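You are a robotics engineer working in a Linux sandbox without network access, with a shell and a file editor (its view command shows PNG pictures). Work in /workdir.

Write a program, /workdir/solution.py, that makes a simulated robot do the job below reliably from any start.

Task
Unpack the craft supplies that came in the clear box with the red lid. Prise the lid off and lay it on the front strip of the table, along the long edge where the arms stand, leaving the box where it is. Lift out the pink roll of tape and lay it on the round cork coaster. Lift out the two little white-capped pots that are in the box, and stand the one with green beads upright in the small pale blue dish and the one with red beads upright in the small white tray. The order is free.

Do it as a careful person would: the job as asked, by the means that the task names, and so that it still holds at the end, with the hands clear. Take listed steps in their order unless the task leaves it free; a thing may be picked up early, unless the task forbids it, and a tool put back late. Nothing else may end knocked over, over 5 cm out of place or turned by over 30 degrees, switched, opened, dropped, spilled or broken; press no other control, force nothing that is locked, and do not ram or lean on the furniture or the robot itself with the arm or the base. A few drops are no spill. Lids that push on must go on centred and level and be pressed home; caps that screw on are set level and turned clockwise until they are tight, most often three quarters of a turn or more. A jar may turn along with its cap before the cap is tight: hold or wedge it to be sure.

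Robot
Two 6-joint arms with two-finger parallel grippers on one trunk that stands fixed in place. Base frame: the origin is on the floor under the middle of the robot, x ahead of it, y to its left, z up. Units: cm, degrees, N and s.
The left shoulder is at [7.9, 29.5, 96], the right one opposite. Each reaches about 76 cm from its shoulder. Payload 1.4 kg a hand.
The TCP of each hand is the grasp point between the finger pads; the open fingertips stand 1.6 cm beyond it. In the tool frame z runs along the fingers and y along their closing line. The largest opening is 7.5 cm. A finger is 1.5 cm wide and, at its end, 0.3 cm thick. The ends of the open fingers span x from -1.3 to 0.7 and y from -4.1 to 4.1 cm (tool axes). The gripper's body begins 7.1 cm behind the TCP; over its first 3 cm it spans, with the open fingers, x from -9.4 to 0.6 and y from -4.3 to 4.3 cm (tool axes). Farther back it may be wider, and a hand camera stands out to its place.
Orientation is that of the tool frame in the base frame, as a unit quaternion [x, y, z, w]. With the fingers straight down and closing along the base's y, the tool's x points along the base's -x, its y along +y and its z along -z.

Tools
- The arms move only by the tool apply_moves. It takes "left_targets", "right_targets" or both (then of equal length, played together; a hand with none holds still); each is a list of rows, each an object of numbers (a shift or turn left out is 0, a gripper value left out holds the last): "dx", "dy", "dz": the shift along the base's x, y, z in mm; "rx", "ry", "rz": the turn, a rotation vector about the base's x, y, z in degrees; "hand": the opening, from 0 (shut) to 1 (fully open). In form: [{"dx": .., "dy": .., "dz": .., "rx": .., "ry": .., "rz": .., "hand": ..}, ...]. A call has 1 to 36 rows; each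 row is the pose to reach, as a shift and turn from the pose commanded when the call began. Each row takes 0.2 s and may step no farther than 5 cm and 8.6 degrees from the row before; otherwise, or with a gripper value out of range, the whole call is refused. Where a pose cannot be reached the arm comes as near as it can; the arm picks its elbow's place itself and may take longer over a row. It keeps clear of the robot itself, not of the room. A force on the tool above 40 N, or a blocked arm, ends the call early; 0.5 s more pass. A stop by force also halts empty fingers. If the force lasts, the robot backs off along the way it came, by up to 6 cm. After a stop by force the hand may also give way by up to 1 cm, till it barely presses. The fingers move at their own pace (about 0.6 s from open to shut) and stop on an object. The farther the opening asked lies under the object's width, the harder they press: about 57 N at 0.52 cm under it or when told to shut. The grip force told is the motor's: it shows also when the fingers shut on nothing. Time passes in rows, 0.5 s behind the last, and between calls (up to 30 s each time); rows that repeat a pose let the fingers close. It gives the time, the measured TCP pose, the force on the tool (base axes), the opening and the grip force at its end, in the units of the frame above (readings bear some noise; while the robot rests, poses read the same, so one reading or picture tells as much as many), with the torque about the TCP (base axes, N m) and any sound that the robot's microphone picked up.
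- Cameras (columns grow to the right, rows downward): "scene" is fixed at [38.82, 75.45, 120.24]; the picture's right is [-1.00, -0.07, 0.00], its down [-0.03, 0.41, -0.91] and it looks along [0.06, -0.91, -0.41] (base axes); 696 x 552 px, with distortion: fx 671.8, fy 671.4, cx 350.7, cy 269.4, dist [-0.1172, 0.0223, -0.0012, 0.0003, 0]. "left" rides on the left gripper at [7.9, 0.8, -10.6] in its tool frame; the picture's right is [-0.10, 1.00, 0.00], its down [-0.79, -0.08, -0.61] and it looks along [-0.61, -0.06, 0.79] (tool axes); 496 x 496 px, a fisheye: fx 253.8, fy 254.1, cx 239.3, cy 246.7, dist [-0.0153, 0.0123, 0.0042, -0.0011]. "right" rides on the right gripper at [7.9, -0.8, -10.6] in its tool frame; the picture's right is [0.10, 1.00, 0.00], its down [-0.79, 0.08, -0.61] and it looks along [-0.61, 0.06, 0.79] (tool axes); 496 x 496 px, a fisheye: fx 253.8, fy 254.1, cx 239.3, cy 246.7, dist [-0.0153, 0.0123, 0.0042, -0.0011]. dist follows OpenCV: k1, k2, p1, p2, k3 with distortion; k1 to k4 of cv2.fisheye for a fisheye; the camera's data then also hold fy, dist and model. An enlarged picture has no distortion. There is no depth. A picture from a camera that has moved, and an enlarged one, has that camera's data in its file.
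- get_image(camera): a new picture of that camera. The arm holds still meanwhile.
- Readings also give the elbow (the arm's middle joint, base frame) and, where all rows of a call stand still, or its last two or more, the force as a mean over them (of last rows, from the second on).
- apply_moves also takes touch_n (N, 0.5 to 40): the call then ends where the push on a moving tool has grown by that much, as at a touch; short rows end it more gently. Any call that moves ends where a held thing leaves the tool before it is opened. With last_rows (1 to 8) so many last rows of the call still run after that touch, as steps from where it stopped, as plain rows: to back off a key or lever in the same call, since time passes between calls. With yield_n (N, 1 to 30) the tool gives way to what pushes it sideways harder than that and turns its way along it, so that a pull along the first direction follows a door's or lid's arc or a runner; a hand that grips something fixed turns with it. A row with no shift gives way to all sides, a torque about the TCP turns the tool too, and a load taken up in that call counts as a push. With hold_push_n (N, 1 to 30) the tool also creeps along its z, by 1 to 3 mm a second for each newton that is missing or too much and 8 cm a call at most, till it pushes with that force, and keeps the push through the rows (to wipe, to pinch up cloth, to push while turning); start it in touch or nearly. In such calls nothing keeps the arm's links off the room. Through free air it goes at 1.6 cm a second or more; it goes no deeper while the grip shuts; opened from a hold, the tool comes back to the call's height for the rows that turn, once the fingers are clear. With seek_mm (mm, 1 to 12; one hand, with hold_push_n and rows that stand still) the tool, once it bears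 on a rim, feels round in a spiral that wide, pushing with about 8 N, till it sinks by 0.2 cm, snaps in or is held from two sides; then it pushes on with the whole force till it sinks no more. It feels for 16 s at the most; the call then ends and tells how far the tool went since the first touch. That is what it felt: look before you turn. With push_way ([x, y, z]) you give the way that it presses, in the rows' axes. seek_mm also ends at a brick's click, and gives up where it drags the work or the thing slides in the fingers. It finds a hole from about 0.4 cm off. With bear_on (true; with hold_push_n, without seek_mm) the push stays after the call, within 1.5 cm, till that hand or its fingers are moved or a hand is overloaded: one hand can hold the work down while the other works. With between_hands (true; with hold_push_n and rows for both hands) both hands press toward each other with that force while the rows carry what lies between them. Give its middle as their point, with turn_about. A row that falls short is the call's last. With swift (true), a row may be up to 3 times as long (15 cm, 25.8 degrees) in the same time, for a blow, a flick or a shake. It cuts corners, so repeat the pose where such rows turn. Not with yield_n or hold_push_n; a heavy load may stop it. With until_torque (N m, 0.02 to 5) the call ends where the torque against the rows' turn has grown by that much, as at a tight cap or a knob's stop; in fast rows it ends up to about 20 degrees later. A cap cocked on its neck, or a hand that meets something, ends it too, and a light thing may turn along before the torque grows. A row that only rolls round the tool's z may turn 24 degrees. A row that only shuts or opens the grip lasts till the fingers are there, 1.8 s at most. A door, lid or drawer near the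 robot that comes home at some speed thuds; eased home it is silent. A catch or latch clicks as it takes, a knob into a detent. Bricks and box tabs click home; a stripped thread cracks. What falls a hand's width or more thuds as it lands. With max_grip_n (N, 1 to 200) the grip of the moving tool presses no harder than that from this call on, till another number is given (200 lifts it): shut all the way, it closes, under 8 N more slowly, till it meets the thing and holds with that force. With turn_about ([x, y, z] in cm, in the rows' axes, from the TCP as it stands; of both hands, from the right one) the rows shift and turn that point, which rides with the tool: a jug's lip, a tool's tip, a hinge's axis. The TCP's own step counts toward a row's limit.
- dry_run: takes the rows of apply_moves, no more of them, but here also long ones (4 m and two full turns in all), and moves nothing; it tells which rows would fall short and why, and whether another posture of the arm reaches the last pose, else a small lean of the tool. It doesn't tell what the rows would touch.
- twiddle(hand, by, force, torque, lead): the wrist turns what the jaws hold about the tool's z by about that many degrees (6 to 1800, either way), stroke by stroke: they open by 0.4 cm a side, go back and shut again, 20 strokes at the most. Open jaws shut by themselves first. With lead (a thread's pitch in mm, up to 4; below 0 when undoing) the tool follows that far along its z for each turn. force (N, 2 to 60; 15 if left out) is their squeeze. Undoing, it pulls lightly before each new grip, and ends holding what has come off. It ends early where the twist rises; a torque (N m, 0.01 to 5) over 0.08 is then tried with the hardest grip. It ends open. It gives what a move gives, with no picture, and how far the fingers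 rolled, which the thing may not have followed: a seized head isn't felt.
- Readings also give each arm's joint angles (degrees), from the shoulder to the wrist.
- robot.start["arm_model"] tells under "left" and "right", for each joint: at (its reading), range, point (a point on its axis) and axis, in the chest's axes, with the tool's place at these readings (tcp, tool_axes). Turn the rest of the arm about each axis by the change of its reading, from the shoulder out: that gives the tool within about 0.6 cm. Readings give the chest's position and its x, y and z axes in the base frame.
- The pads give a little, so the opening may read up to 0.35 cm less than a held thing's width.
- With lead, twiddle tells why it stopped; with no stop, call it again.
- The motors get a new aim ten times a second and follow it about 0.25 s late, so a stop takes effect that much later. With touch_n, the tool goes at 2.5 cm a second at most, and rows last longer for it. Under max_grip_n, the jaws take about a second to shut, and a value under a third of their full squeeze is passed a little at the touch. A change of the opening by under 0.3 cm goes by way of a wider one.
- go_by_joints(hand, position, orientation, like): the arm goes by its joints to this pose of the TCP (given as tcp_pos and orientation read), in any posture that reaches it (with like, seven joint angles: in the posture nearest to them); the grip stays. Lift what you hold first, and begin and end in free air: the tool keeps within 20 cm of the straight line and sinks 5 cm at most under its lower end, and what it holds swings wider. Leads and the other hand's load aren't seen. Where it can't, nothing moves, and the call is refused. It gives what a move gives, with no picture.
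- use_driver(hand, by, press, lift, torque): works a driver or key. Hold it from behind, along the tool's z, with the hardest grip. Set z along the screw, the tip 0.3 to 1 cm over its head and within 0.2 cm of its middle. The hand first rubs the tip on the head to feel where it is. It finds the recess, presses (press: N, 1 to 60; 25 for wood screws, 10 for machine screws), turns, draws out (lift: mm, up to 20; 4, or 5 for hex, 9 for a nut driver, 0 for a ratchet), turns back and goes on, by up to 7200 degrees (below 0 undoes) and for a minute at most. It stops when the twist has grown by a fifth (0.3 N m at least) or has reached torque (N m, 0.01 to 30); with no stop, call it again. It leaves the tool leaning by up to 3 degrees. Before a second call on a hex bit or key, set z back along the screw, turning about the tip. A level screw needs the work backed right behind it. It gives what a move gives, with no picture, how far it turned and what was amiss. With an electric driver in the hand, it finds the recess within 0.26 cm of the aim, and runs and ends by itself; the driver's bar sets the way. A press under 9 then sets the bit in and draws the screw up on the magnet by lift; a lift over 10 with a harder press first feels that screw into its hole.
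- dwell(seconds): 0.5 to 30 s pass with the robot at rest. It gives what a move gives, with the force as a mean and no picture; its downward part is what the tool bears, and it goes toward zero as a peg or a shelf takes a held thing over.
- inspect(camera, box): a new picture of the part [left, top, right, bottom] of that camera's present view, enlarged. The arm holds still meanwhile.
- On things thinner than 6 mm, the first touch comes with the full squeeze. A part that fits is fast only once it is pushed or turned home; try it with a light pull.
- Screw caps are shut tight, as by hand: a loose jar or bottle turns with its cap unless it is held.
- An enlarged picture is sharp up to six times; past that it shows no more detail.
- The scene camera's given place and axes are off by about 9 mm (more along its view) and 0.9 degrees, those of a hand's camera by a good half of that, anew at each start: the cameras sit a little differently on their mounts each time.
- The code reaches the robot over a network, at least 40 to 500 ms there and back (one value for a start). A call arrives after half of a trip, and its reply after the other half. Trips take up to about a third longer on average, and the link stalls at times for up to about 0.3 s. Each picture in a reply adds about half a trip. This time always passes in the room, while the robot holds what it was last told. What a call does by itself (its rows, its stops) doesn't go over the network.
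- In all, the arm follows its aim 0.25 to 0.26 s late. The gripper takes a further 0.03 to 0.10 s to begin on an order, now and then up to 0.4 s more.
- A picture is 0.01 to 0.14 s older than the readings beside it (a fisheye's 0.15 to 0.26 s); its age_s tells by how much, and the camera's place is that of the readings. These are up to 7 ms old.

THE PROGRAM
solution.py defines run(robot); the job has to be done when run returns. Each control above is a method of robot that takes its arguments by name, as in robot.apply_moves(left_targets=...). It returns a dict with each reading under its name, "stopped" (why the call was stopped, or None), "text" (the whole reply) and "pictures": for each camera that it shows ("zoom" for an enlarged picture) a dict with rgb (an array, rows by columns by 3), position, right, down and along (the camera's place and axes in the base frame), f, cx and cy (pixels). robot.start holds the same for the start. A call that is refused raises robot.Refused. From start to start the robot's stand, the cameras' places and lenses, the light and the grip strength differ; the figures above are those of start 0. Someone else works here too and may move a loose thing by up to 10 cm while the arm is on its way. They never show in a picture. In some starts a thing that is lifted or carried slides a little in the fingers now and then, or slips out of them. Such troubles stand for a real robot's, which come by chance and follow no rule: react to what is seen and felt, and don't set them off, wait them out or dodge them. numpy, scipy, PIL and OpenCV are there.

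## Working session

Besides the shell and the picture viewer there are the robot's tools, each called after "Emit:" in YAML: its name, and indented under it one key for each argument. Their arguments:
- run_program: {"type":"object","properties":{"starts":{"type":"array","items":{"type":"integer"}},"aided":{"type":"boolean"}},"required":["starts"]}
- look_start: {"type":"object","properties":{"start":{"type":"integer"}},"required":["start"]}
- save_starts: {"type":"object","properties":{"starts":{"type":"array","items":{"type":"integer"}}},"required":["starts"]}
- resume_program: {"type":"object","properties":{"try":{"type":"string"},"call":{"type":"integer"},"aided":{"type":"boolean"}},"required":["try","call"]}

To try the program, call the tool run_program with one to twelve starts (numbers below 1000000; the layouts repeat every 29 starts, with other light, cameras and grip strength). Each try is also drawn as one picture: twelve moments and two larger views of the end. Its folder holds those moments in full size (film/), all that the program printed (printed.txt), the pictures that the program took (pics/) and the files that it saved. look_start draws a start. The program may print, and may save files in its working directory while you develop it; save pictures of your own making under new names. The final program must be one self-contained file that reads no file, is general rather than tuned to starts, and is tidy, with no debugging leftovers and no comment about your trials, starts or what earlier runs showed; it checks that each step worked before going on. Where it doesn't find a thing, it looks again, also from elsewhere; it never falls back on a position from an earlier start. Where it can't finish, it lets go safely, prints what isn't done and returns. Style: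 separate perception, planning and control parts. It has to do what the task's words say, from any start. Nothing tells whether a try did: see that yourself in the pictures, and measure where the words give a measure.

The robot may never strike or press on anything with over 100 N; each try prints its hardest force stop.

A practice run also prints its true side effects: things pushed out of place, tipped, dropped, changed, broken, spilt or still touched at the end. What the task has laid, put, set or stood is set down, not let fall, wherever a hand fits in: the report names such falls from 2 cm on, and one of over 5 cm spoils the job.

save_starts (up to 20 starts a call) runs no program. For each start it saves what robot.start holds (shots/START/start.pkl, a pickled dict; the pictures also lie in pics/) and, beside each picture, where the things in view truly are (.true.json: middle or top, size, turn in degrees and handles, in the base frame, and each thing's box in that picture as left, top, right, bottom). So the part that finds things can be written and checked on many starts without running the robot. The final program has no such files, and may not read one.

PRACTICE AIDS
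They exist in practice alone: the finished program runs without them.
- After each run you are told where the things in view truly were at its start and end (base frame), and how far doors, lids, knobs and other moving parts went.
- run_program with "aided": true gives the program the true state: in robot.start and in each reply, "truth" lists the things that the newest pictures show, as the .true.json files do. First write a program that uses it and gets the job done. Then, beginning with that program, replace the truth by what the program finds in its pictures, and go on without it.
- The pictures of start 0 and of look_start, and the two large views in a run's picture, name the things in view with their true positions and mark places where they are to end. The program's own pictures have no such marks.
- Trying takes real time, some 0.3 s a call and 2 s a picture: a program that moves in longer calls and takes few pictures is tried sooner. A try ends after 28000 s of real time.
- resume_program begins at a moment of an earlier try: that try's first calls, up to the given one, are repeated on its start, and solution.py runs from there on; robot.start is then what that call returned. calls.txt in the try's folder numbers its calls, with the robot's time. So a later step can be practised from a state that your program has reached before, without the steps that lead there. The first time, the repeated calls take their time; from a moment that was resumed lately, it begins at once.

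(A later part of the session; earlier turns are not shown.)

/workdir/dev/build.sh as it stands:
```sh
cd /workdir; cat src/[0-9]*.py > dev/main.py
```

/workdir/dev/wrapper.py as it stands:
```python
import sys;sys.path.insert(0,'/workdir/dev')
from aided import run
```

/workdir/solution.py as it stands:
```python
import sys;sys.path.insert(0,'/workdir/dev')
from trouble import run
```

Emit:
run_program:
  starts: [140,141,142,143,144,146,148,149]
  aided: true

```text
start 140: the program ran to its end; ended at 373 s after 218 calls; force stops 0; side effects: none; picture: runs/051_start140/film.png
truly, at the start (base frame, cm): food box middle [46.0, 7.0, 77.0], turned 0.0 degrees; roll of washi tape middle [41.5, 7.0, 75.1], turned -90.0 degrees; round cork coaster middle [58.0, -5.0, 74.2], turned -90.0 degrees; pot of green drills middle [46.2, 7.0, 76.6], turned -90.0 degrees; small glazed dish middle [60.2, 7.2, 74.8], turned -90.0 degrees; pot of red drills middle [50.8, 7.0, 76.6], turned -90.0 degrees; white drill tray middle [62.0, 18.5, 74.5], turned -96.0 degrees; lid middle [46.0, 7.0, 79.9], turned 0.0 degrees; pink drill pen middle [57.0, 17.5, 74.6], turned -87.0 degrees; lid of the clear wax pot middle [59.8, 29.0, 75.4], turned -90.0 degrees; piece of pink wax middle [59.8, 29.0, 74.8], turned -40.0 degrees; clear wax pot middle [59.8, 29.0, 74.7], turned -90.0 degrees; lid of the clear wax pot middle [61.5, 33.5, 75.4], turned -90.0 degrees; piece of pink wax middle [61.5, 33.5, 74.8], turned -65.0 degrees; blue drill pen middle [58.5, -25.0, 74.6], turned -102.0 degrees; clear wax pot middle [61.5, 33.5, 74.7], turned -90.0 degrees
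truly, at the end (base frame, cm): food box middle [46.2, 6.3, 77.0], turned 0.0 degrees; roll of washi tape middle [58.2, -4.9, 75.2], turned -160.0 degrees; round cork coaster middle [58.0, -5.0, 74.2], turned -90.0 degrees; pot of green drills middle [60.3, 7.1, 76.6], turned -127.0 degrees; small glazed dish middle [60.2, 7.2, 74.8], turned -90.0 degrees; pot of red drills middle [62.1, 18.6, 76.5], turned -114.0 degrees; white drill tray middle [62.1, 18.5, 74.5], turned -96.0 degrees; lid middle [36.8, 25.2, 75.3], turned -89.0 degrees; multi-placer of the blue drill pen middle [57.2, -30.9, 74.4], turned -102.0 degrees; lid of the clear wax pot middle [59.8, 29.0, 75.4], turned -90.0 degrees; blue flat-backed gem middle [59.1, -37.0, 74.4], turned -90.0 degrees; blue drill pen middle [58.5, -25.0, 74.6], turned -102.0 degrees; piece of pink wax middle [59.8, 29.0, 74.8], turned -40.0 degrees; clear wax pot middle [59.8, 29.0, 74.7], turned -90.0 degrees; pink drill pen middle [57.0, 17.5, 74.6], turned -87.0 degrees; yellow flat-backed gem middle [59.4, -39.7, 74.4], turned -90.0 degrees
truly, parts that move: upper arm of the tweezers turns from 0 (shut) to 3 (open) degrees: -0 at the start, -0 to -0 on the way, -0 at the end
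CASE [{'on': 'hook', 'what': ['lid', 'box'], 'shift': [-3, 8, 10]}, {'on': 'plan', 'name': 'tape', 'what': ['box', 'tape'], 'shift': [0, -7, 0]}]
A step failed: the lid snapped home again
All is done.

start 141: the program ran to its end; ended at 304 s after 184 calls; force stops 0; side effects: none; picture: runs/051_start141/film.png
truly, at the start (base frame, cm): food box middle [36.0, -3.0, 77.0], turned 0.0 degrees; roll of washi tape middle [31.5, -3.0, 75.1], turned -90.0 degrees; round cork coaster middle [48.0, -15.0, 74.2], turned -90.0 degrees; pot of green drills middle [36.2, -3.0, 76.6], turned -90.0 degrees; small glazed dish middle [50.2, -2.8, 74.8], turned -90.0 degrees; pot of red drills middle [40.8, -3.0, 76.6], turned -90.0 degrees; white drill tray middle [52.0, 8.5, 74.5], turned -96.0 degrees; lid middle [36.0, -3.0, 79.9], turned 0.0 degrees; multi-placer of the pink drill pen middle [47.3, 1.5, 74.4], turned -87.0 degrees; pink drill pen middle [47.0, 7.5, 74.6], turned -87.0 degrees; blue drill pen middle [48.5, -35.0, 74.6], turned -102.0 degrees; lid of the clear wax pot middle [49.8, 19.0, 75.4], turned -90.0 degrees; piece of pink wax middle [49.8, 19.0, 74.8], turned -40.0 degrees; clear wax pot middle [49.8, 19.0, 74.7], turned -90.0 degrees; multi-placer of the blue drill pen middle [47.2, -40.9, 74.4], turned -102.0 degrees; lid of the clear wax pot middle [51.5, 23.5, 75.4], turned -90.0 degrees
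truly, at the end (base frame, cm): food box middle [36.1, -2.9, 77.0], turned 0.0 degrees; roll of washi tape middle [48.1, -15.0, 75.2], turned -160.0 degrees; round cork coaster middle [48.1, -15.0, 74.2], turned -90.0 degrees; pot of green drills middle [50.3, -2.6, 76.6], turned -116.0 degrees; small glazed dish middle [50.2, -2.8, 74.8], turned -90.0 degrees; pot of red drills middle [52.1, 8.6, 76.5], turned -104.0 degrees; white drill tray middle [52.0, 8.5, 74.5], turned -96.0 degrees; lid middle [25.9, -22.1, 75.3], turned 88.0 degrees; blue drill pen middle [48.5, -35.0, 74.6], turned -102.0 degrees; multi-placer of the blue drill pen middle [47.2, -40.9, 74.4], turned -102.0 degrees; lid of the clear wax pot middle [51.5, 23.5, 75.4], turned -90.0 degrees; lid of the clear wax pot middle [49.8, 19.0, 75.4], turned -90.0 degrees; piece of pink wax middle [51.5, 23.5, 74.8], turned -65.0 degrees; clear wax pot middle [51.5, 23.5, 74.7], turned -90.0 degrees; piece of pink wax middle [49.8, 19.0, 74.8], turned -40.0 degrees; cream drawstring pouch middle [54.8, 32.8, 75.3]
truly, parts that move: upper arm of the tweezers turns from 0 (shut) to 3 (open) degrees: -0 at the start, -0 to -0 on the way, -0 at the end
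CASE [{'on': 'plan', 'name': 'dish', 'what': ['dish'], 'shift': [-3, -8, 0]}, {'on': 'plan', 'name': 'tray', 'what': ['tray'], 'shift': [-6, 7, 20]}, {'on': 'plan', 'name': 'coaster', 'what': ['coaster'], 'shift': [-8, -5, 0]}]
All is done.

start 142: the program ran to its end; ended at 368 s after 200 calls; force stops 0; side effects: none; picture: runs/051_start142/film.png
truly, at the start (base frame, cm): food box middle [46.0, 2.0, 77.0], turned 0.0 degrees; roll of washi tape middle [41.5, 2.0, 75.1], turned -90.0 degrees; round cork coaster middle [58.0, -10.0, 74.2], turned -90.0 degrees; pot of green drills middle [46.2, 2.0, 76.6], turned -90.0 degrees; small glazed dish middle [60.2, 2.2, 74.8], turned -90.0 degrees; pot of red drills middle [50.8, 2.0, 76.6], turned -90.0 degrees; white drill tray middle [62.0, 13.5, 74.5], turned -96.0 degrees; lid middle [46.0, 2.0, 79.9], turned 0.0 degrees; pink drill pen middle [57.0, 12.5, 74.6], turned -87.0 degrees; lid of the clear wax pot middle [59.8, 24.0, 75.4], turned -90.0 degrees; piece of pink wax middle [59.8, 24.0, 74.8], turned -40.0 degrees; clear wax pot middle [59.8, 24.0, 74.7], turned -90.0 degrees; lid of the clear wax pot middle [61.5, 28.5, 75.4], turned -90.0 degrees; piece of pink wax middle [61.5, 28.5, 74.8], turned -65.0 degrees; clear wax pot middle [61.5, 28.5, 74.7], turned -90.0 degrees; cream drawstring pouch middle [64.8, 37.8, 75.3]
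truly, at the end (base frame, cm): food box middle [46.1, 1.8, 77.0], turned -1.0 degrees; roll of washi tape middle [57.9, -10.0, 75.2], turned -156.0 degrees; round cork coaster middle [58.2, -9.9, 74.2], turned -90.0 degrees; pot of green drills middle [60.6, 2.3, 76.6], turned -108.0 degrees; small glazed dish middle [60.2, 2.2, 74.8], turned -90.0 degrees; pot of red drills middle [62.3, 13.6, 76.5], turned -107.0 degrees; white drill tray middle [62.0, 13.5, 74.5], turned -96.0 degrees; lid middle [36.9, 28.9, 75.3], turned -90.0 degrees; multi-placer of the blue drill pen middle [57.2, -35.9, 74.4], turned -102.0 degrees; blue drill pen middle [58.5, -30.0, 74.6], turned -102.0 degrees; lid of the clear wax pot middle [59.8, 24.0, 75.4], turned -90.0 degrees; piece of pink wax middle [59.8, 24.0, 74.8], turned -40.0 degrees; clear wax pot middle [59.8, 24.0, 74.7], turned -90.0 degrees; lid of the clear wax pot middle [61.5, 28.5, 75.4], turned -90.0 degrees; blue flat-backed gem middle [59.1, -42.0, 74.4], turned -90.0 degrees; piece of pink wax middle [61.5, 28.5, 74.8], turned -65.0 degrees
truly, parts that move: upper arm of the tweezers turns from 0 (shut) to 3 (open) degrees: -0 at the start, -0 to -0 on the way, -0 at the end
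CASE [{'on': 'lid grip', 'after': 1, 'share': 0.9}]
A step failed: the held thing left the tool
All is done.

start 143: the program ran to its end; ended at 353 s after 185 calls; force stops 0; side effects: none; picture: runs/051_start143/film.png
truly, at the start (base frame, cm): food box middle [41.0, -3.0, 77.0], turned 0.0 degrees; roll of washi tape middle [36.5, -3.0, 75.1], turned -90.0 degrees; round cork coaster middle [53.0, -15.0, 74.2], turned -90.0 degrees; pot of green drills middle [41.2, -3.0, 76.6], turned -90.0 degrees; small glazed dish middle [55.2, -2.8, 74.8], turned -90.0 degrees; pot of red drills middle [45.8, -3.0, 76.6], turned -90.0 degrees; white drill tray middle [57.0, 8.5, 74.5], turned -96.0 degrees; lid middle [41.0, -3.0, 79.9], turned 0.0 degrees; pink drill pen middle [52.0, 7.5, 74.6], turned -87.0 degrees; lid of the clear wax pot middle [54.8, 19.0, 75.4], turned -90.0 degrees; piece of pink wax middle [54.8, 19.0, 74.8], turned -40.0 degrees; clear wax pot middle [54.8, 19.0, 74.7], turned -90.0 degrees; lid of the clear wax pot middle [56.5, 23.5, 75.4], turned -90.0 degrees; piece of pink wax middle [56.5, 23.5, 74.8], turned -65.0 degrees; clear wax pot middle [56.5, 23.5, 74.7], turned -90.0 degrees; blue drill pen middle [53.5, -35.0, 74.6], turned -102.0 degrees
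truly, at the end (base frame, cm): food box middle [41.0, -3.0, 77.0], turned 0.0 degrees; roll of washi tape middle [53.0, -14.9, 75.2], turned -167.0 degrees; round cork coaster middle [53.0, -15.0, 74.2], turned -90.0 degrees; pot of green drills middle [54.7, -3.1, 76.6], turned -131.0 degrees; small glazed dish middle [55.2, -2.8, 74.8], turned -90.0 degrees; pot of red drills middle [57.3, 8.5, 76.5], turned -112.0 degrees; white drill tray middle [57.0, 8.5, 74.5], turned -96.0 degrees; lid middle [31.2, -22.2, 75.3], turned 87.0 degrees; blue drill pen middle [53.5, -35.0, 74.6], turned -102.0 degrees; lid of the clear wax pot middle [56.5, 23.5, 75.4], turned -90.0 degrees; lid of the clear wax pot middle [54.8, 19.0, 75.4], turned -90.0 degrees; piece of pink wax middle [56.5, 23.5, 74.8], turned -65.0 degrees; piece of pink wax middle [54.8, 19.0, 74.8], turned -40.0 degrees; clear wax pot middle [56.5, 23.5, 74.7], turned -90.0 degrees; clear wax pot middle [54.8, 19.0, 74.7], turned -90.0 degrees; green drill tray middle [55.0, -47.0, 74.5], turned -82.0 degrees
truly, parts that move: upper arm of the tweezers turns from 0 (shut) to 3 (open) degrees: -0 at the start, -0 to -0 on the way, -0 at the end
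CASE [{'on': 'lid grip', 'after': 0, 'share': 0.8}]
A step failed: the held thing left the tool
All is done.

start 144: the program ran to its end; ended at 402 s after 205 calls; force stops 0; side effects: none; picture: runs/051_start144/film.png
truly, at the start (base frame, cm): food box middle [36.0, 2.0, 77.0], turned 0.0 degrees; roll of washi tape middle [31.5, 2.0, 75.1], turned -90.0 degrees; round cork coaster middle [48.0, -10.0, 74.2], turned -90.0 degrees; pot of green drills middle [36.2, 2.0, 76.6], turned -90.0 degrees; small glazed dish middle [50.2, 2.2, 74.8], turned -90.0 degrees; pot of red drills middle [40.8, 2.0, 76.6], turned -90.0 degrees; white drill tray middle [52.0, 13.5, 74.5], turned -96.0 degrees; lid middle [36.0, 2.0, 79.9], turned 0.0 degrees; pink drill pen middle [47.0, 12.5, 74.6], turned -87.0 degrees; multi-placer of the pink drill pen middle [47.3, 6.5, 74.4], turned -87.0 degrees; lid of the clear wax pot middle [49.8, 24.0, 75.4], turned -90.0 degrees; piece of pink wax middle [49.8, 24.0, 74.8], turned -40.0 degrees; clear wax pot middle [49.8, 24.0, 74.7], turned -90.0 degrees; blue drill pen middle [48.5, -30.0, 74.6], turned -102.0 degrees; lid of the clear wax pot middle [51.5, 28.5, 75.4], turned -90.0 degrees; piece of pink wax middle [51.5, 28.5, 74.8], turned -65.0 degrees
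truly, at the end (base frame, cm): food box middle [36.0, 1.6, 77.0], turned 0.0 degrees; roll of washi tape middle [47.9, -10.1, 75.2], turned -37.0 degrees; round cork coaster middle [48.0, -10.3, 74.2], turned -90.0 degrees; pot of green drills middle [50.0, 2.4, 76.6], turned -110.0 degrees; small glazed dish middle [50.2, 2.2, 74.8], turned -90.0 degrees; pot of red drills middle [52.1, 13.7, 76.5], turned -107.0 degrees; white drill tray middle [52.0, 13.5, 74.5], turned -96.0 degrees; lid middle [26.2, 20.6, 75.3], turned -89.0 degrees; multi-placer of the blue drill pen middle [47.2, -35.9, 74.4], turned -102.0 degrees; blue drill pen middle [48.5, -30.0, 74.6], turned -102.0 degrees; lid of the clear wax pot middle [49.8, 24.0, 75.4], turned -90.0 degrees; lid of the clear wax pot middle [51.5, 28.5, 75.4], turned -90.0 degrees; piece of pink wax middle [49.8, 24.0, 74.8], turned -40.0 degrees; clear wax pot middle [49.8, 24.0, 74.7], turned -90.0 degrees; piece of pink wax middle [51.5, 28.5, 74.8], turned -65.0 degrees; clear wax pot middle [51.5, 28.5, 74.7], turned -90.0 degrees
truly, parts that move: upper arm of the tweezers turns from 0 (shut) to 3 (open) degrees: -0 at the start, -0 to -0 on the way, -0 at the end
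CASE [{'on': 'grip', 'nth': 3, 'after': 1, 'share': 0.6}]
A step failed: the held thing left the tool
A step failed: the fingers met something on their way down to the roll of tape
All is done.

start 146: the program ran to its end; ended at 270 s after 152 calls; force stops 0; side effects: none; picture: runs/051_start146/film.png
truly, at the start (base frame, cm): food box middle [36.0, -3.0, 77.0], turned 0.0 degrees; roll of washi tape middle [31.5, -3.0, 75.1], turned -90.0 degrees; round cork coaster middle [48.0, -15.0, 74.2], turned -90.0 degrees; pot of green drills middle [36.2, -3.0, 76.6], turned -90.0 degrees; small glazed dish middle [50.2, -2.8, 74.8], turned -90.0 degrees; pot of red drills middle [40.8, -3.0, 76.6], turned -90.0 degrees; white drill tray middle [52.0, 8.5, 74.5], turned -96.0 degrees; lid middle [36.0, -3.0, 79.9], turned 0.0 degrees; pink drill pen middle [47.0, 7.5, 74.6], turned -87.0 degrees; multi-placer of the pink drill pen middle [47.3, 1.5, 74.4], turned -87.0 degrees; lid of the clear wax pot middle [49.8, 19.0, 75.4], turned -90.0 degrees; piece of pink wax middle [49.8, 19.0, 74.8], turned -40.0 degrees; clear wax pot middle [49.8, 19.0, 74.7], turned -90.0 degrees; lid of the clear wax pot middle [51.5, 23.5, 75.4], turned -90.0 degrees; piece of pink wax middle [51.5, 23.5, 74.8], turned -65.0 degrees; clear wax pot middle [51.5, 23.5, 74.7], turned -90.0 degrees
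truly, at the end (base frame, cm): food box middle [35.9, -3.2, 77.0], turned 0.0 degrees; roll of washi tape middle [48.0, -15.3, 75.2], turned -158.0 degrees; round cork coaster middle [48.0, -15.0, 74.2], turned -90.0 degrees; pot of green drills middle [45.6, -3.6, 77.8], turned -89.0 degrees; small glazed dish middle [50.2, -2.8, 74.8], turned -90.0 degrees; pot of red drills middle [52.0, 8.7, 76.5], turned -99.0 degrees; white drill tray middle [52.0, 8.5, 74.5], turned -96.0 degrees; lid middle [26.5, -22.7, 75.3], turned 90.0 degrees; blue drill pen middle [48.5, -35.0, 74.6], turned -102.0 degrees; lid of the clear wax pot middle [51.5, 23.5, 75.4], turned -90.0 degrees; lid of the clear wax pot middle [49.8, 19.0, 75.4], turned -90.0 degrees; piece of pink wax middle [51.5, 23.5, 74.8], turned -65.0 degrees; clear wax pot middle [51.5, 23.5, 74.7], turned -90.0 degrees; piece of pink wax middle [49.8, 19.0, 74.8], turned -40.0 degrees; clear wax pot middle [49.8, 19.0, 74.7], turned -90.0 degrees; cream drawstring pouch middle [54.8, 32.8, 75.3]
truly, parts that move: upper arm of the tweezers turns from 0 (shut) to 3 (open) degrees: -0 at the start, -0 to -0 on the way, -0 at the end
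CASE [{'on': 'grip', 'nth': 1, 'after': 1, 'share': 0.7}]
A step failed: the held thing left the tool
All is done.

start 148: the program ran to its end; ended at 334 s after 199 calls; force stops 0; side effects: none; picture: runs/051_start148/film.png
truly, at the start (base frame, cm): food box middle [41.0, -3.0, 77.0], turned 0.0 degrees; roll of washi tape middle [36.5, -3.0, 75.1], turned -90.0 degrees; round cork coaster middle [53.0, -15.0, 74.2], turned -90.0 degrees; pot of green drills middle [41.2, -3.0, 76.6], turned -90.0 degrees; small glazed dish middle [55.2, -2.8, 74.8], turned -90.0 degrees; pot of red drills middle [45.8, -3.0, 76.6], turned -90.0 degrees; white drill tray middle [57.0, 8.5, 74.5], turned -96.0 degrees; lid middle [41.0, -3.0, 79.9], turned 0.0 degrees; pink drill pen middle [52.0, 7.5, 74.6], turned -87.0 degrees; lid of the clear wax pot middle [54.8, 19.0, 75.4], turned -90.0 degrees; multi-placer of the pink drill pen middle [52.3, 1.5, 74.4], turned -87.0 degrees; piece of pink wax middle [54.8, 19.0, 74.8], turned -40.0 degrees; clear wax pot middle [54.8, 19.0, 74.7], turned -90.0 degrees; blue drill pen middle [53.5, -35.0, 74.6], turned -102.0 degrees; lid of the clear wax pot middle [56.5, 23.5, 75.4], turned -90.0 degrees; piece of pink wax middle [56.5, 23.5, 74.8], turned -65.0 degrees
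truly, at the end (base frame, cm): food box middle [41.2, -3.3, 77.0], turned 1.0 degrees; roll of washi tape middle [52.8, -14.9, 75.2], turned -162.0 degrees; round cork coaster middle [53.0, -15.0, 74.2], turned -90.0 degrees; pot of green drills middle [55.2, -2.8, 76.6], turned -112.0 degrees; small glazed dish middle [55.2, -2.8, 74.8], turned -90.0 degrees; pot of red drills middle [57.1, 8.5, 76.5], turned -126.0 degrees; white drill tray middle [57.0, 8.5, 74.5], turned -96.0 degrees; lid middle [31.5, -22.6, 75.3], turned 90.0 degrees; blue drill pen middle [53.5, -35.0, 74.6], turned -102.0 degrees; lid of the clear wax pot middle [56.5, 23.5, 75.4], turned -90.0 degrees; lid of the clear wax pot middle [54.8, 19.0, 75.4], turned -90.0 degrees; piece of pink wax middle [56.5, 23.5, 74.8], turned -65.0 degrees; piece of pink wax middle [54.8, 19.0, 74.8], turned -40.0 degrees; clear wax pot middle [56.5, 23.5, 74.7], turned -90.0 degrees; clear wax pot middle [54.8, 19.0, 74.7], turned -90.0 degrees; green drill tray middle [55.0, -47.0, 74.5], turned -82.0 degrees
truly, parts that move: upper arm of the tweezers turns from 0 (shut) to 3 (open) degrees: -0 at the start, -0 to -0 on the way, -0 at the end
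CASE [{'on': 'grip', 'nth': 1, 'after': 0, 'share': 0.4}]
A step failed: the held thing left the tool
All is done.

start 149: the program ran to its end; ended at 429 s after 282 calls; force stops 0; side effects: none; picture: runs/051_start149/film.png
truly, at the start (base frame, cm): food box middle [36.0, 2.0, 77.0], turned 0.0 degrees; roll of washi tape middle [31.5, 2.0, 75.1], turned -90.0 degrees; round cork coaster middle [48.0, -10.0, 74.2], turned -90.0 degrees; pot of green drills middle [36.2, 2.0, 76.6], turned -90.0 degrees; small glazed dish middle [50.2, 2.2, 74.8], turned -90.0 degrees; pot of red drills middle [40.8, 2.0, 76.6], turned -90.0 degrees; white drill tray middle [52.0, 13.5, 74.5], turned -96.0 degrees; lid middle [36.0, 2.0, 79.9], turned 0.0 degrees; pink drill pen middle [47.0, 12.5, 74.6], turned -87.0 degrees; blue drill pen middle [48.5, -30.0, 74.6], turned -102.0 degrees; multi-placer of the pink drill pen middle [47.3, 6.5, 74.4], turned -87.0 degrees; lid of the clear wax pot middle [49.8, 24.0, 75.4], turned -90.0 degrees; piece of pink wax middle [49.8, 24.0, 74.8], turned -40.0 degrees; clear wax pot middle [49.8, 24.0, 74.7], turned -90.0 degrees; lid of the clear wax pot middle [51.5, 28.5, 75.4], turned -90.0 degrees; multi-placer of the blue drill pen middle [47.2, -35.9, 74.4], turned -102.0 degrees
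truly, at the end (base frame, cm): food box middle [36.3, 1.5, 77.0], turned 1.0 degrees; roll of washi tape middle [48.2, -10.0, 75.2], turned -162.0 degrees; round cork coaster middle [48.1, -10.0, 74.2], turned -90.0 degrees; pot of green drills middle [49.8, 2.4, 76.6], turned -66.0 degrees; small glazed dish middle [50.2, 2.2, 74.8], turned -90.0 degrees; pot of red drills middle [51.8, 13.4, 76.5], turned -93.0 degrees; white drill tray middle [52.0, 13.5, 74.5], turned -96.0 degrees; multi-placer of the blue drill pen middle [47.2, -35.9, 74.4], turned -102.0 degrees; lid middle [35.9, 9.4, 77.9], turned 3.0 degrees; blue drill pen middle [48.5, -30.0, 74.6], turned -102.0 degrees; lid of the clear wax pot middle [49.8, 24.0, 75.4], turned -90.0 degrees; lid of the clear wax pot middle [51.5, 28.5, 75.4], turned -90.0 degrees; piece of pink wax middle [49.8, 24.0, 74.8], turned -40.0 degrees; clear wax pot middle [49.8, 24.0, 74.7], turned -90.0 degrees; piece of pink wax middle [51.5, 28.5, 74.8], turned -65.0 degrees; clear wax pot middle [51.5, 28.5, 74.7], turned -90.0 degrees
truly, parts that move: upper arm of the tweezers turns from 0 (shut) to 3 (open) degrees: -0 at the start, -0 to -0 on the way, -0 at the end
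CASE [{'on': 'lid grip', 'after': 1, 'share': 0.4}]
A step failed: the held thing left the tool
A step failed: the lid was not where it was expected
A step failed: the lid's rim was missed
A step failed: the lid was not where it was expected
A step failed: the lid's rim was missed
A step failed: the lid's rim was missed
A step failed: the lid's rim was missed
A step failed: the lid's rim was missed
Not done: lid on the front strip
```

```bash
cd /workdir; ls; ls runs | tail -5; wc -l src/*.py; cat dev/final.sh; cat dev/devsol.sh; cp dev/final_050.py solution.py; cat runs/051_start146/notes.txt | tail -60
```

```text
dev
mont.py
pics
runs
shots
solution.py
src
src_v1
start0
051_start143
051_start144
051_start146
051_start148
051_start149
  143 src/1_base.py
  261 src/2_see.py
   60 src/2b_table.py
  160 src/2c_things.py
  199 src/2d_scene.py
  266 src/3_ctl.py
  175 src/4_plan.py
  479 src/5_job.py
 1743 total
cd /workdir; cat src/[0-9]*.py | grep -v 'note(' > solution.py; python -c "import ast;ast.parse(open('/workdir/solution.py').read())" && wc -l solution.py
cd /workdir; sh dev/build.sh; cp dev/wrapper.py solution.py
 22s v5 press 10.00 None [-0.09  4.33 -0.77  0.14 -4.21 -0.4 ] []
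 24s v5 press 10.00 None [-0.4   4.03 -0.75 -0.28 -4.   -0.83] ['pop']
 26s v5 press 18 None [-0.26  4.11 -0.7  -0.09 -4.07 -0.7 ] ['pop']
 28s v5 press 26 None [-0.2   4.01 -0.57 -0.05 -4.05 -0.66] ['pop']
 30s v5 press 34 None [-0.16  3.93 -0.53  0.01 -4.01 -0.62] ['pop']
 32s v5 press 41 None [-0.11  3.8  -0.5   0.07 -4.01 -0.59] ['pop']
 47s v6 look r li1 fix [-0.1 0.2 -0.0 0.2 0.3 0.2] err [0.3 0.3] +-0.0 z-0.4
 51s v7 look r li3 fix [0.2 0.1 -0.0 -0.3 -0.2 -0.0] err [0.3 0.3] +-0.0 z-0.4
 55s v8 look r li3 fix [-0.2 0.1 -0.0 -0.3 -0.1 0.1] err [0.3 0.3] +-0.0 z-0.5
 60s v8 lid down [0.03 0.03 0.16]
 62s v8    TRUE green [36.2, -3.6, 76.6] -90 0
 62s v8    TRUE red [40.8, -3.5, 76.6] -90 0
 62s v8 lid grip 1.07 ['pop']
 75s v8    TRUE lid [26.9, -22.7, 75.4] 90 3
 75s v8 set [-0.01 -0.26  0.26]
 83s v9 look r li1 fix [0.1 0.1 -0.0 0.2 -0.0 0.0] err [0.4 0.1] +-0.0 z-0.4
 83s v9 lid laid [  6.89 -19.63   1.3 ]
 90s v10 look r coinf/2 diinf/1 tainf/1 trinf/0 grinf/1 reinf/1 fix [0.1 -0.0 -0.3 -0.8 0.1 0.1] err [0.5 0.2] +-4.6 z-0.4
 90s v10 plan red left -29.59 20.00
103s v11 look l ta6 re2 gr3 fix [0.2 0.0 -0.6 1.3 0.1 -0.3] err [0.3 0.4] +-4.6 z-0.4
107s v12 look l ta1 re2 fix [0.1 0.0 -0.0 0.2 -0.1 -0.1] err [-2.1 0.3] +-2.3 z-0.4
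112s v12 down [ 0.01 -0.12  0.05] room 0.86
115s v12 grip 3.04
122s v13 beads red -0.05
122s v13 plan dish left -26.24 20.00
130s v13 DROPPED {'on': 'grip', 'nth': 0, 'after': -1, 'share': 0.7, 'armed': 1, 'done': 1} [45.53 -2.82 85.59]
132s v13 PRINT A step failed: the held thing left the tool
141s v14 look r tr0 ta1 co1 di1 re1 gr5 fix [-0.0 0.0 -0.1 0.0 0.0 0.0] err [0.4 0.3] +-0.9 z-0.4
141s v14 plan red left -14.72 15.00
152s v15 look l ta0 tr1 co1 di1 re3 gr26/16 fix [-0.1 -0.1 -0.1 -0.2 -0.3 -0.2] err [0.4 0.3] +-1.0 z-0.4
158s v16 look l ta0 re2 fix [0.0 0.0 -0.0 0.2 0.0 -0.0] err [0.2 0.4] +-0.0 z-0.4
163s v16 down [-0.04  0.01  0.27] room 0.93
165s v16 grip 3.02
173s v17 beads red 0.24
173s v17 plan tray left -24.50 15.00
177s v18 implausible green 28.47 [45.79 -3.14 75.46]
177s v18 look l tr2 di4 fix [-0.1 -0.1 0.3 -0.5 -0.2 -0.6] err [0.2 0.4] +-0.1 z-0.4
181s v19 look l tr1 di4 fix [-0.0 -0.0 0.1 -0.0 0.0 -0.2] err [0.2 0.4] +-0.0 z-0.4
185s v19 over red tray | true [-0.2  0.1] 75.20 1
187s v19    TRUE red [51.9, 8.6, 76.5] -99 1
187s v19 set [ 0.01 -0.05  0.27] | true [-0.1  0.1] 74.20 1
196s v21 cling -0.03 [-0.04 -0.01  1.53] | true [0.  0.2] 74.30 0
200s v22 implausible green 28.61 [45.74 -3.16 75.53]
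200s v22 look l tr0 di1 re3 fix [-0.1 -0.0 -0.1 -0.0 0.1 -0.1] err [0.1 0.3] +-0.1 z-0.4
200s v22 plan tape right 90.34 15.00
211s v23 look r ta1 di4 gr72/10 fix [0.2 -0.0 -0.2 -0.6 0.2 -0.1] err [0.4 0.6] +-0.7 z-0.4
215s v24 look r ta1 di15/12 fix [-0.1 0.0 0.0 -0.6 -0.2 0.1] err [0.0 0.3] +-0.0 z-0.4
219s v24 down [-0.12  0.04  3.61] room 1.35
222s v24 down [-0.09 -0.03  0.01] room 1.35
224s v24 grip 0.99
230s v24 plan coaster right 19.99 15.00
239s v25 look r co2 di2 fix [-0.1 0.4 0.1 0.2 -0.2 0.2] err [0.1 0.2] +-0.1 z-0.4
242s v26 look r co2 fix [0.0 0.1 -0.0 0.2 -0.2 0.0] err [0.1 0.3] +-0.0 z-0.4
244s v26 over tape coaster | true [-0.1 -0.2] 75.70 2
246s v26    TRUE tape [47.9, -15.3, 75.3] -158 2
246s v26 set [-0.02 -0.04 -0.05] | true [-0.1 -0.3] 74.50 2
255s v28 cling -0.01 [0.03 0.02 1.6 ] | true [ 0.  -0.3] 74.50 0
260s v29 look r co1 ta1 di5 fix [-0.0 0.1 -0.1 -0.2 -0.1 0.0] err [0.1 0.3] +-0.1 z-0.4
266s v30 look r ta1 di0 tr1 co1 re2 gr30/12 fix [0.1 -0.1 -0.1 -0.2 -0.0 -0.1] err [0.2 0.4] +-0.4 z-0.4
270s v30 PRINT All is done.
```

```bash
cd /workdir; cat src/5_job.py
```

```text
# ======================================================================================
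# The job
# ======================================================================================

class Trouble(Exception):
    """A step did not work."""


TITLES = {"red": "pot of red beads", "green": "pot of green beads", "tape": "roll of tape"}


class Worker:
    """Moves that both halves of the job use."""

    TRAVEL_HEIGHT = 12.0             # of the tool over the table: a held pot then clears the box

    def __init__(self, rig, scene):
        self.rig, self.arms, self.scene = rig, rig.arms, scene

    def persist(self, troubles):
        """Take step after step till nothing is left to do or too many have gone wrong."""
        for _ in range(troubles + 6):
            try:
                if not self.step():
                    return
            except (Trouble, self.rig.robot.Refused) as trouble:
                print("A step failed:", trouble)
                for arm in self.arms:
                    with suppress(Trouble, self.rig.robot.Refused):
                        self.rise(arm)
                troubles -= 1
                if not troubles:
                    return

    def clear_hands(self):
        for arm in self.arms:
            with suppress(Trouble, self.rig.robot.Refused):
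                self.rest(arm)

    def move_both(self, goals, **options):
        stopped = self.rig.move(goals, **options)
        if stopped:
            raise Trouble(stopped)

    def move(self, arm, goal, **options):
        self.move_both({arm: goal}, **options)

    def rise(self, arm):
        missing = self.scene.table + self.TRAVEL_HEIGHT - arm.pose.p[2]
        if missing > 0.8:
            self.move(arm, arm.pose.raised(missing), step=1.5)

    def travel(self, arm, goal, opening=None, step=2.5, exact=False):
        """With the other arm out of the way: up, over the things on the table, and down."""
        for other in self.arms:
            if other is not arm:
                self.rest(other)
        if apart(arm.pose.p, goal.p) > 2.5 or np.linalg.norm(arm.pose.twist_to(goal)[3:]) > 15:
            self.rise(arm)
            missing = self.scene.table + self.TRAVEL_HEIGHT - goal.p[2]
            if missing > 0.8:
                self.move(arm, goal.raised(missing), step=step, opening=opening)
        self.move(arm, goal, step=step, opening=opening, exact=exact)

    def rest(self, arm):
        if apart(arm.pose.p, rest_pose(arm).p) > 4:
            self.rise(arm)
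            self.move(arm, rest_pose(arm))

    def set_down(self, arm, goal):
        """Sink slowly a little past the goal, so that the load is borne, and stop pressing."""
        self.move(arm, goal.raised(-0.4), step=0.4, touching=True)
        note("set", arm.pose.p - goal.p)
        self.rig.relax([arm])

    def lookouts(self, near, arms):
        """Bring a hand's camera over a place, then over others round it, one after another."""
        for offset in ([0, 0, 0], [14, 4, 0], [10, -14, 0], [10, 18, 0], [-4, -18, 0], [-4, 18, 0]):
            target = np.r_[near[:2], self.scene.table] + offset
            for arm in sorted(arms, key=lambda arm: apart(arm.shoulder, target)):
                pose = lookout(arm, target, 17)
                if pose:
                    self.travel(arm, pose)
                    yield arm
                    break


class LidWork(Worker):
    """Prises the lid off and lays it on the front strip."""

    def __init__(self, rig, scene):
        super().__init__(rig, scene)
        self.edge = None
        self.unsure = False          # whether the lid has been let go of and not been seen since

    @property
    def lid(self):
        return self.scene["lid"]

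    @property
    def loose(self):
        """The lid pops as it comes loose, and snaps if it is pressed home again."""
        sounds = [sound for sound in self.rig.sounds if sound in ("pop", "snap")]
        return sounds[-1:] == ["pop"] or not self.scene.lid_on_box

    def see(self, arm):
        """A view in which the lid was found, or None."""
        view = self.rig.look(arm)
        seen = self.scene.see_lid(arm, view, self.loose)
        note("look", arm.name, ["lid"] * seen)
        self.unsure &= not seen
        return view if seen else None

    def search(self):
        for arm in self.lookouts(self.lid.p, self.arms):
            view = self.see(arm)
            if view:
                return view
        raise Trouble("the lid is nowhere to be seen")

    def levers(self, out, up, pitch):
        return {arm: lever_pose(arm, self.lid, out, up, pitch) for arm in self.arms}

    def close_in(self):
        """Bring both hands beside the lid by stages, fingers toward it, and look at each stage."""
        for arm in self.arms:
            self.rise(arm)
        for out, up, pitch in ((10, 8, 28), (8, 3.2, 21), (6.5, 1.2, 14)):
            aim, above = self.lid, self.levers(10, 8, 45)
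            self.move_both(self.levers(out, up, pitch), opening=PRISE_OPENING)
            seen = [self.see(arm) for arm in self.arms]
            if up < 8 and not (all(seen) and apart(self.lid.p, aim.p) < 2.5):
                self.move_both(above)
                self.search()
                raise Trouble("the lid was not where it was expected")

    def prise(self):
        """Set a fingertip of each hand against the box's wall under the lid's edge, and tip the
        hands up: the fingers lever the lid off while their tips hold the box down between them."""
        self.close_in()
        lid, ramp = self.lid, np.linspace(0, 1, 7)[1:, None]
        state = np.array([10.0, 0.0])        # the hands' pitch and their share of the forces
        drift = np.zeros(2)                  # how far each tip has slid along the box

        def tips():
            return np.array([lid.inv() @ (arm.pose @ lever_tip(arm)) for arm in self.arms])

        def press(pitch, share):
            stages, commands = state + ramp * ([pitch, share] - state), {}
            for arm, shift in zip(self.arms, drift):
                path = [lever_pose(arm, lid @ Pose([-shift, 0, 0]), BOX_WALL, PRISE_LEVEL, p) for p, _ in stages]
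                forces = [lid.R @ [0, -arm.side * PRISE_PUSH * s, -PRISE_WEIGHT * s * s] for _, s in stages]
                commands[arm] = arm.commands(path, [(force, lever_tip(arm)) for force in forces])
            state[:] = pitch, share
            stopped = self.rig.play(commands)
            note("press", pitch, stopped, tips().ravel(), self.rig.sounds)
            return stopped

        try:
            self.move_both(self.levers(5.6, -1.5, state[0]), exact=True)
            self.move_both(self.levers(4.5, -1.5, state[0]), step=0.4, touching=True)
            self.move_both(self.levers(4.3, PRISE_LEVEL, state[0]), step=0.3, touching=True)
            note("under", tips().ravel())
            stopped = press(state[0], 0.35)
            if stopped or np.abs(tips()[:, 1]).min() < BOX_WALL - 0.95:
                raise Trouble("the fingertips have not met the box's walls")
            stopped, set_at = press(state[0], 1.0), tips()
            for pitch, share in ((18, 1.0), (26, 1.0), (34, 1.0), (41, 0.85), (48, 0.7)):
                slid, was_loose = tips() - set_at, self.loose
                if stopped or np.ptp(slid[:, 2]) > 1.3 or np.abs(tips()[:, 1]).min() < BOX_WALL - 1.5:
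                    break
                drift += 0.7 * slid[:, 0]
                stopped = press(pitch, 0.7 if was_loose else share)
                if pitch > 40 and self.loose == was_loose:       # a lid that has just popped is raised a little more
                    break
        finally:
            self.rig.relax(self.arms)
            for _ in range(3):
                if np.abs(tips()[:, 1]).min() < LID_HALF[1] + 0.7:
                    self.rig.move(self.levers(6.7, -0.9, state[0]), step=0.3, touching=True)
            self.move_both(self.levers(10, 8, 45))

    def find_spot(self, grasp):
        """Look at the table's front edge, and choose a free place along it."""
        arm = grasp.arm
        for back, aside in ((9, 13), (5, 20), (14, 16)):
            over = self.scene["box"].p + [-back, aside * arm.side, 16]
            self.travel(arm, tool_at(over, pointing(0, 5)), grasp.opening)
            view = self.see(arm) or self.rig.look(arm)
            self.edge = find_front_edge(view, self.scene["box"].p, self.scene.table) or self.edge
            for spot in lid_spots(self.edge, grasp) if self.edge else []:
                if is_bare(view, spot.raised(-LID_LYING), LID_HALF[:2] + 1.2):
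                    return spot
        raise Trouble("no free place was seen on the table's front strip")

    def lift(self):
        """Pinch the lid's rim and lift it. Returns the grasp and where the lid is to go."""
        grasp = plan_lid_grasp(self.arms, self.lid)
        if grasp is None:
            raise Trouble("the lid is out of reach")
        arm, spot = grasp.arm, self.find_spot(grasp)
        for height in (5, 1.5):
            aim = self.lid
            self.travel(arm, (aim @ grasp.hold).raised(height), grasp.opening, exact=height < 2)
            seen = self.see(arm)
            if not seen:
                self.search()
            if not seen or apart(self.lid.p, aim.p) > 2.5:
                raise Trouble("the lid was not where it was expected")
        pose = self.lid @ grasp.hold
        self.move(arm, pose.raised(0.9), exact=True)
        self.move(arm, pose.raised(-0.15), step=0.4, touching=True)
        note("lid down", arm.pose.p - pose.p)
        self.rig.grip(arm, 0)
        note("lid grip", arm.opening, self.rig.sounds)
        if not self.loose or not 0.7 < arm.opening < 1.6:
            self.rig.grip(arm, grasp.opening)
            raise Trouble("the lid's rim was missed" if self.loose else "the lid snapped home again")
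        self.move(arm, pose.raised(2.8), step=0.4)
        return grasp, spot

    def lay(self):
        grasp, spot = self.lift()
        arm, pose = grasp.arm, spot @ grasp.hold
        try:
            if self.scene.lid_on_box:
                self.move(arm, (self.lid @ Pose([0, 13 * arm.side, 2.8])) @ grasp.hold, step=1.5)
            self.move(arm, pose.raised(2.2), step=1.5)
            self.move(arm, pose.raised(1.0), step=1)
            self.set_down(arm, pose.raised(-0.2))
        finally:
            self.scene.put("lid", grasp.foot, LID_LYING, [1, 1, 5])
            self.unsure = True
            self.rig.grip(arm, grasp.opening)
        self.move(arm, arm.pose.raised(7), step=1.5)
        self.see(arm)
        note("lid laid", self.edge.inv() @ self.lid.p)

    def undone(self):
        depth = (self.edge.inv() @ self.lid.p)[0] - LID_HALF[1] if self.edge else np.inf
        laid = not self.unsure and self.scene.levels["lid"] == LID_LYING and 0 < depth < 5
        return [] if laid else ["lid on the front strip"]

    def step(self):
        if self.unsure:
            self.search()
        if not self.undone():
            return False
        if not self.loose:
            self.prise()
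            if not self.loose:
                raise Trouble("the lid has not come loose")
        else:
            self.lay()
        return True


class Unpacking(Worker):
    """Takes the pots and the tape out of the box and sets them down at their places."""

    def __init__(self, rig, scene):
        super().__init__(rig, scene)
        self.held = None             # the name of what is in a hand, and the grasp
        self.unsure = set(VISIBLE)   # what has to be seen (again) before it counts
        self.beads_seen = False
        self.failures = dict.fromkeys(PLACES, 0)
        self.bad_grasps = {name: [] for name in PLACES}

    def look(self, arm, wanted=()):
        view, name = self.rig.look(arm), None
        if self.held:
            name, grasp = self.held
            view.hide(grasp.foot @ body_of(name, 0.4))
        seen = self.scene.update(arm, view, wanted, name)
        note("look", arm.name, sorted(seen))
        self.unsure -= seen
        return seen

    def survey(self, names):
        """Look from above, and then from elsewhere, till all these things have been seen."""
        missing = set(names)
        near = np.mean([self.scene[name if name in self.scene else "box"].p for name in names], axis=0)
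        for arm in self.lookouts(near, [self.held[1].arm] if self.held else self.arms):
            missing -= self.look(arm, missing)
            if not missing:
                return
        raise Trouble("not seen: " + ", ".join(sorted(missing)))

    def approach(self, name, plan, lowest):
        """Come down over a thing in two stages, looking at each, and follow it if it has been moved.

        Shadow or glare may hide it from close by, as is usual with a pot's cap. Each time that a look
        from elsewhere finds it unmoved, one more of the stages may do without seeing it.
        """
        blind = int(name in POTS)
        for _ in range(5):
            grasp = plan()
            if grasp is None:
                raise Trouble(f"no way to reach the {TITLES.get(name, name)}")
            note("plan", name, grasp.arm.name, grasp.yaw, np.degrees(np.arccos(-grasp.hold.R[2, 2])))
            arm, low = grasp.arm, max(lowest, grasp.viewing_height(SHAPES[name].top))
            for first in (True, False):
                aim, opening = self.scene.floor(self.scene[name].p), None if self.held else grasp.opening
                self.travel(arm, grasp.at(aim).raised(low + 4.2 * first), opening, exact=not first)
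                if name not in self.look(arm, [name] if first else []) and blind < 1 + first:
                    self.survey([name])
                    blind += apart(self.scene[name].p, aim) < 1.0
                    break
                if apart(self.scene[name].p, aim) > (1.8 if first else 1.0):
                    break
            else:
                return grasp
        raise Trouble(f"could not settle over the {TITLES.get(name, name)}")

    def pick_up(self, name):
        low, own, bad = 3.8 if name in POTS else 7.2, [PLACES[name]], self.bad_grasps[name]
        either = [PLACES[pot] for pot in POTS] if name in POTS and not self.beads_seen else own
        grasp = self.approach(name, lambda: plan_grasp(self.arms, name, either, self.scene, bad)
                              or plan_grasp(self.arms, name, own, self.scene, bad), low)
        arm, foot = grasp.arm, self.scene[name].p
        pose = grasp.at(foot)
        bad.append(grasp)
        self.move(arm, pose.raised(low), step=1.5, exact=True)
        for height in (0,) if name in POTS else (low / 2, 0):
            self.move(arm, pose.raised(height), step=0.8, touching=True)
            note("down", arm.pose.p - pose.p, "room", room(grasp, foot, name, self.scene))
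            if arm.pose.p[2] - pose.p[2] > height + 0.9 + 0.1 * height:
                raise Trouble(f"the fingers met something on their way down to the {TITLES[name]}")
        self.rig.grip(arm, 0, 14)
        note("grip", arm.opening)
        self.held = name, replace(grasp, hold=Pose(foot, yawed(grasp.yaw)).inv() @ Pose(arm.pose.p, pose.R))
        if not self.holding:
            raise Trouble(f"the fingers missed the {TITLES[name]}")
        bad.pop()
        self.move(arm, arm.pose.raised(self.scene.table + 7.6 - foot[2]), step=1, exact=True)

    @property
    def holding(self):
        name, grasp = self.held
        return 2.4 < grasp.arm.opening < 3.4 if name in POTS else 0.4 < grasp.arm.opening < 1.5

    def check_beads(self):
        """Tell the pots apart. In the box reflections falsify the beads' colour, but in the hand it is plain."""
        name, grasp = self.held
        view = self.rig.look(grasp.arm)
        redness = beads(view, grasp.foot.p, self.scene.colour(view))[0]
        note("beads", name, redness)
        seen = "red" if redness > 0.11 else "green"
        self.beads_seen = True
        if seen != name:
            self.scene.swap_pots()
            self.held = seen, grasp

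    def put_down(self):
        name, grasp = self.held
        place = PLACES[name]
        grasp = self.approach(place, lambda: plan_release(grasp, name, place, self.scene), 3.1)
        foot = self.scene.floor(self.scene[place].p)
        if name in POTS:
            foot += yawed(grasp.yaw) @ [-0.3, 0, 0]      # the leaning hand creeps ahead as it bears down
        self.move(grasp.arm, grasp.at(foot).raised(1.3), step=1, exact=True)
        if not self.holding:
            raise Trouble(f"the {TITLES[name]} has slipped from the fingers")
        note("over", name, place)
        self.set_down(grasp.arm, grasp.at(foot))
        self.let_go()
        self.look(grasp.arm)

    def let_go(self):
        """Open the fingers and rise. Should the thing cling to a finger, strip it off on its floor."""
        (name, grasp), arm = self.held, self.held[1].arm
        foot, pose = grasp.foot, arm.pose
        self.scene.put(name, foot, self.scene.level(foot.p), [0.5, 0.5, 0])
        self.held = None
        self.unsure.add(name)
        self.rig.grip(arm, grasp.opening + 0.6 * (name in POTS))
        for depth in (1.0, 1.5, 2.0):
            before, body = self.rig.look(arm), grasp.foot @ body_of(name)
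            self.move(arm, pose.raised(1.8), step=0.6, touching=True)
            alike = likeness(before, self.rig.look(arm), body)
            note("cling", alike, arm.pose.p - pose.p)
            if alike < 0.75:
                break
            self.move(arm, pose.raised(-depth), step=0.4, touching=True)
        self.move(arm, pose.raised(8), step=1.5)

    def put_back(self):
        """Set the held thing down where it was taken from, or just let go if it is lost."""
        name, grasp = self.held
        if self.holding:
            self.travel(grasp.arm, grasp.at(self.scene[name].p).raised(7.3))
            self.look(grasp.arm)
            for height in (7.3, 1.3):
                self.move(grasp.arm, grasp.at(self.scene[name].p).raised(height), step=1, exact=True)
            self.set_down(grasp.arm, grasp.at(self.scene[name].p))
            self.let_go()
        else:
            self.scene.put(name, grasp.foot, self.scene.level(grasp.foot.p), [3, 3, 0])
            self.held = None
            self.rig.grip(grasp.arm, grasp.opening)

    def transfer(self, name):
        try:
            self.pick_up(name)
            if name in POTS:
                self.check_beads()
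            self.put_down()
        except Trouble:
            self.failures[name] += 1
            self.unsure |= set(PLACES)
            raise
        finally:
            if self.held:
                self.put_back()

    def clear_hands(self):
        if self.held:
            with suppress(Trouble, self.rig.robot.Refused):
                self.put_back()
        super().clear_hands()

    def in_place(self, name):
        return not {name, PLACES[name]} & self.unsure and self.scene.holder(self.scene[name].p) == PLACES[name]

    def undone(self):
        return [f"{TITLES[name]} at the {place}" for name, place in PLACES.items() if not self.in_place(name)]

    def step(self):
        """Move the next thing; the tape waits, for it has more room once the pots are out.
        After the last one, all are looked at once more."""
        if self.held:
            self.put_back()
        if self.unsure:
            with suppress(Trouble):
                self.survey(self.unsure)
        ready = [name for name in PLACES if not self.in_place(name) and not {name, PLACES[name]} & self.unsure]
        if ready:
            self.transfer(min(ready, key=lambda name: self.failures[name] + 1.5 * (name not in POTS)))
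            if all(self.scene.holder(self.scene[name].p) == PLACES[name] for name in PLACES if name in self.scene):
                self.unsure = set(VISIBLE)
        elif self.unsure:
            raise Trouble("not seen: " + ", ".join(sorted(self.unsure)))
        return bool(ready)


def first_sight(rig):
    """Calibrate the hands' cameras and find the lid on its box, from elsewhere if need be.
    Returns the scene, or None."""
    pictures = rig.robot.start["pictures"]
    for ahead, aside in ((10, -8), (18, 8), (0, 5), (0, 0), (8, 0)):
        if all([arm.calibrate(pictures[arm.name]) for arm in rig.arms]):
            views = [View(pictures["scene"])] + [arm.view(pictures[arm.name]) for arm in rig.arms]
            lids = [lid.pose for lid in (find_lid_below(view, rig.arms[0].shoulder[2]) for view in views) if lid]
            if lids:
                scene = Scene(rig.belief, Pose(np.median([lid.p for lid in lids], axis=0), lids[-1].R))
                for arm in rig.arms:
                    scene.see_lid(arm, arm.view(pictures[arm.name]), loose=False)
                return scene
        rig.move({arm: Pose(rest_pose(arm).p + [ahead, aside * arm.side, 0], pointing(0, 15)) for arm in rig.arms})
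        pictures = {camera: rig.picture(camera) for camera in ("scene", *SIDES)}
    return None


def run(robot):
    rig = Rig(robot)
    scene = first_sight(rig)
    if scene is None:
        print("Nothing is done: the hands' cameras could not locate the box with the red lid.")
        return
    note("hook", rig, scene)
    lid_work, unpacking = LidWork(rig, scene), Unpacking(rig, scene)
    lid_work.persist(8)
    if not scene.lid_on_box:
        unpacking.persist(10)
    unpacking.clear_hands()
    left = lid_work.undone() + unpacking.undone()
    print("Not done: " + ", ".join(left) if left else "All is done.")
```

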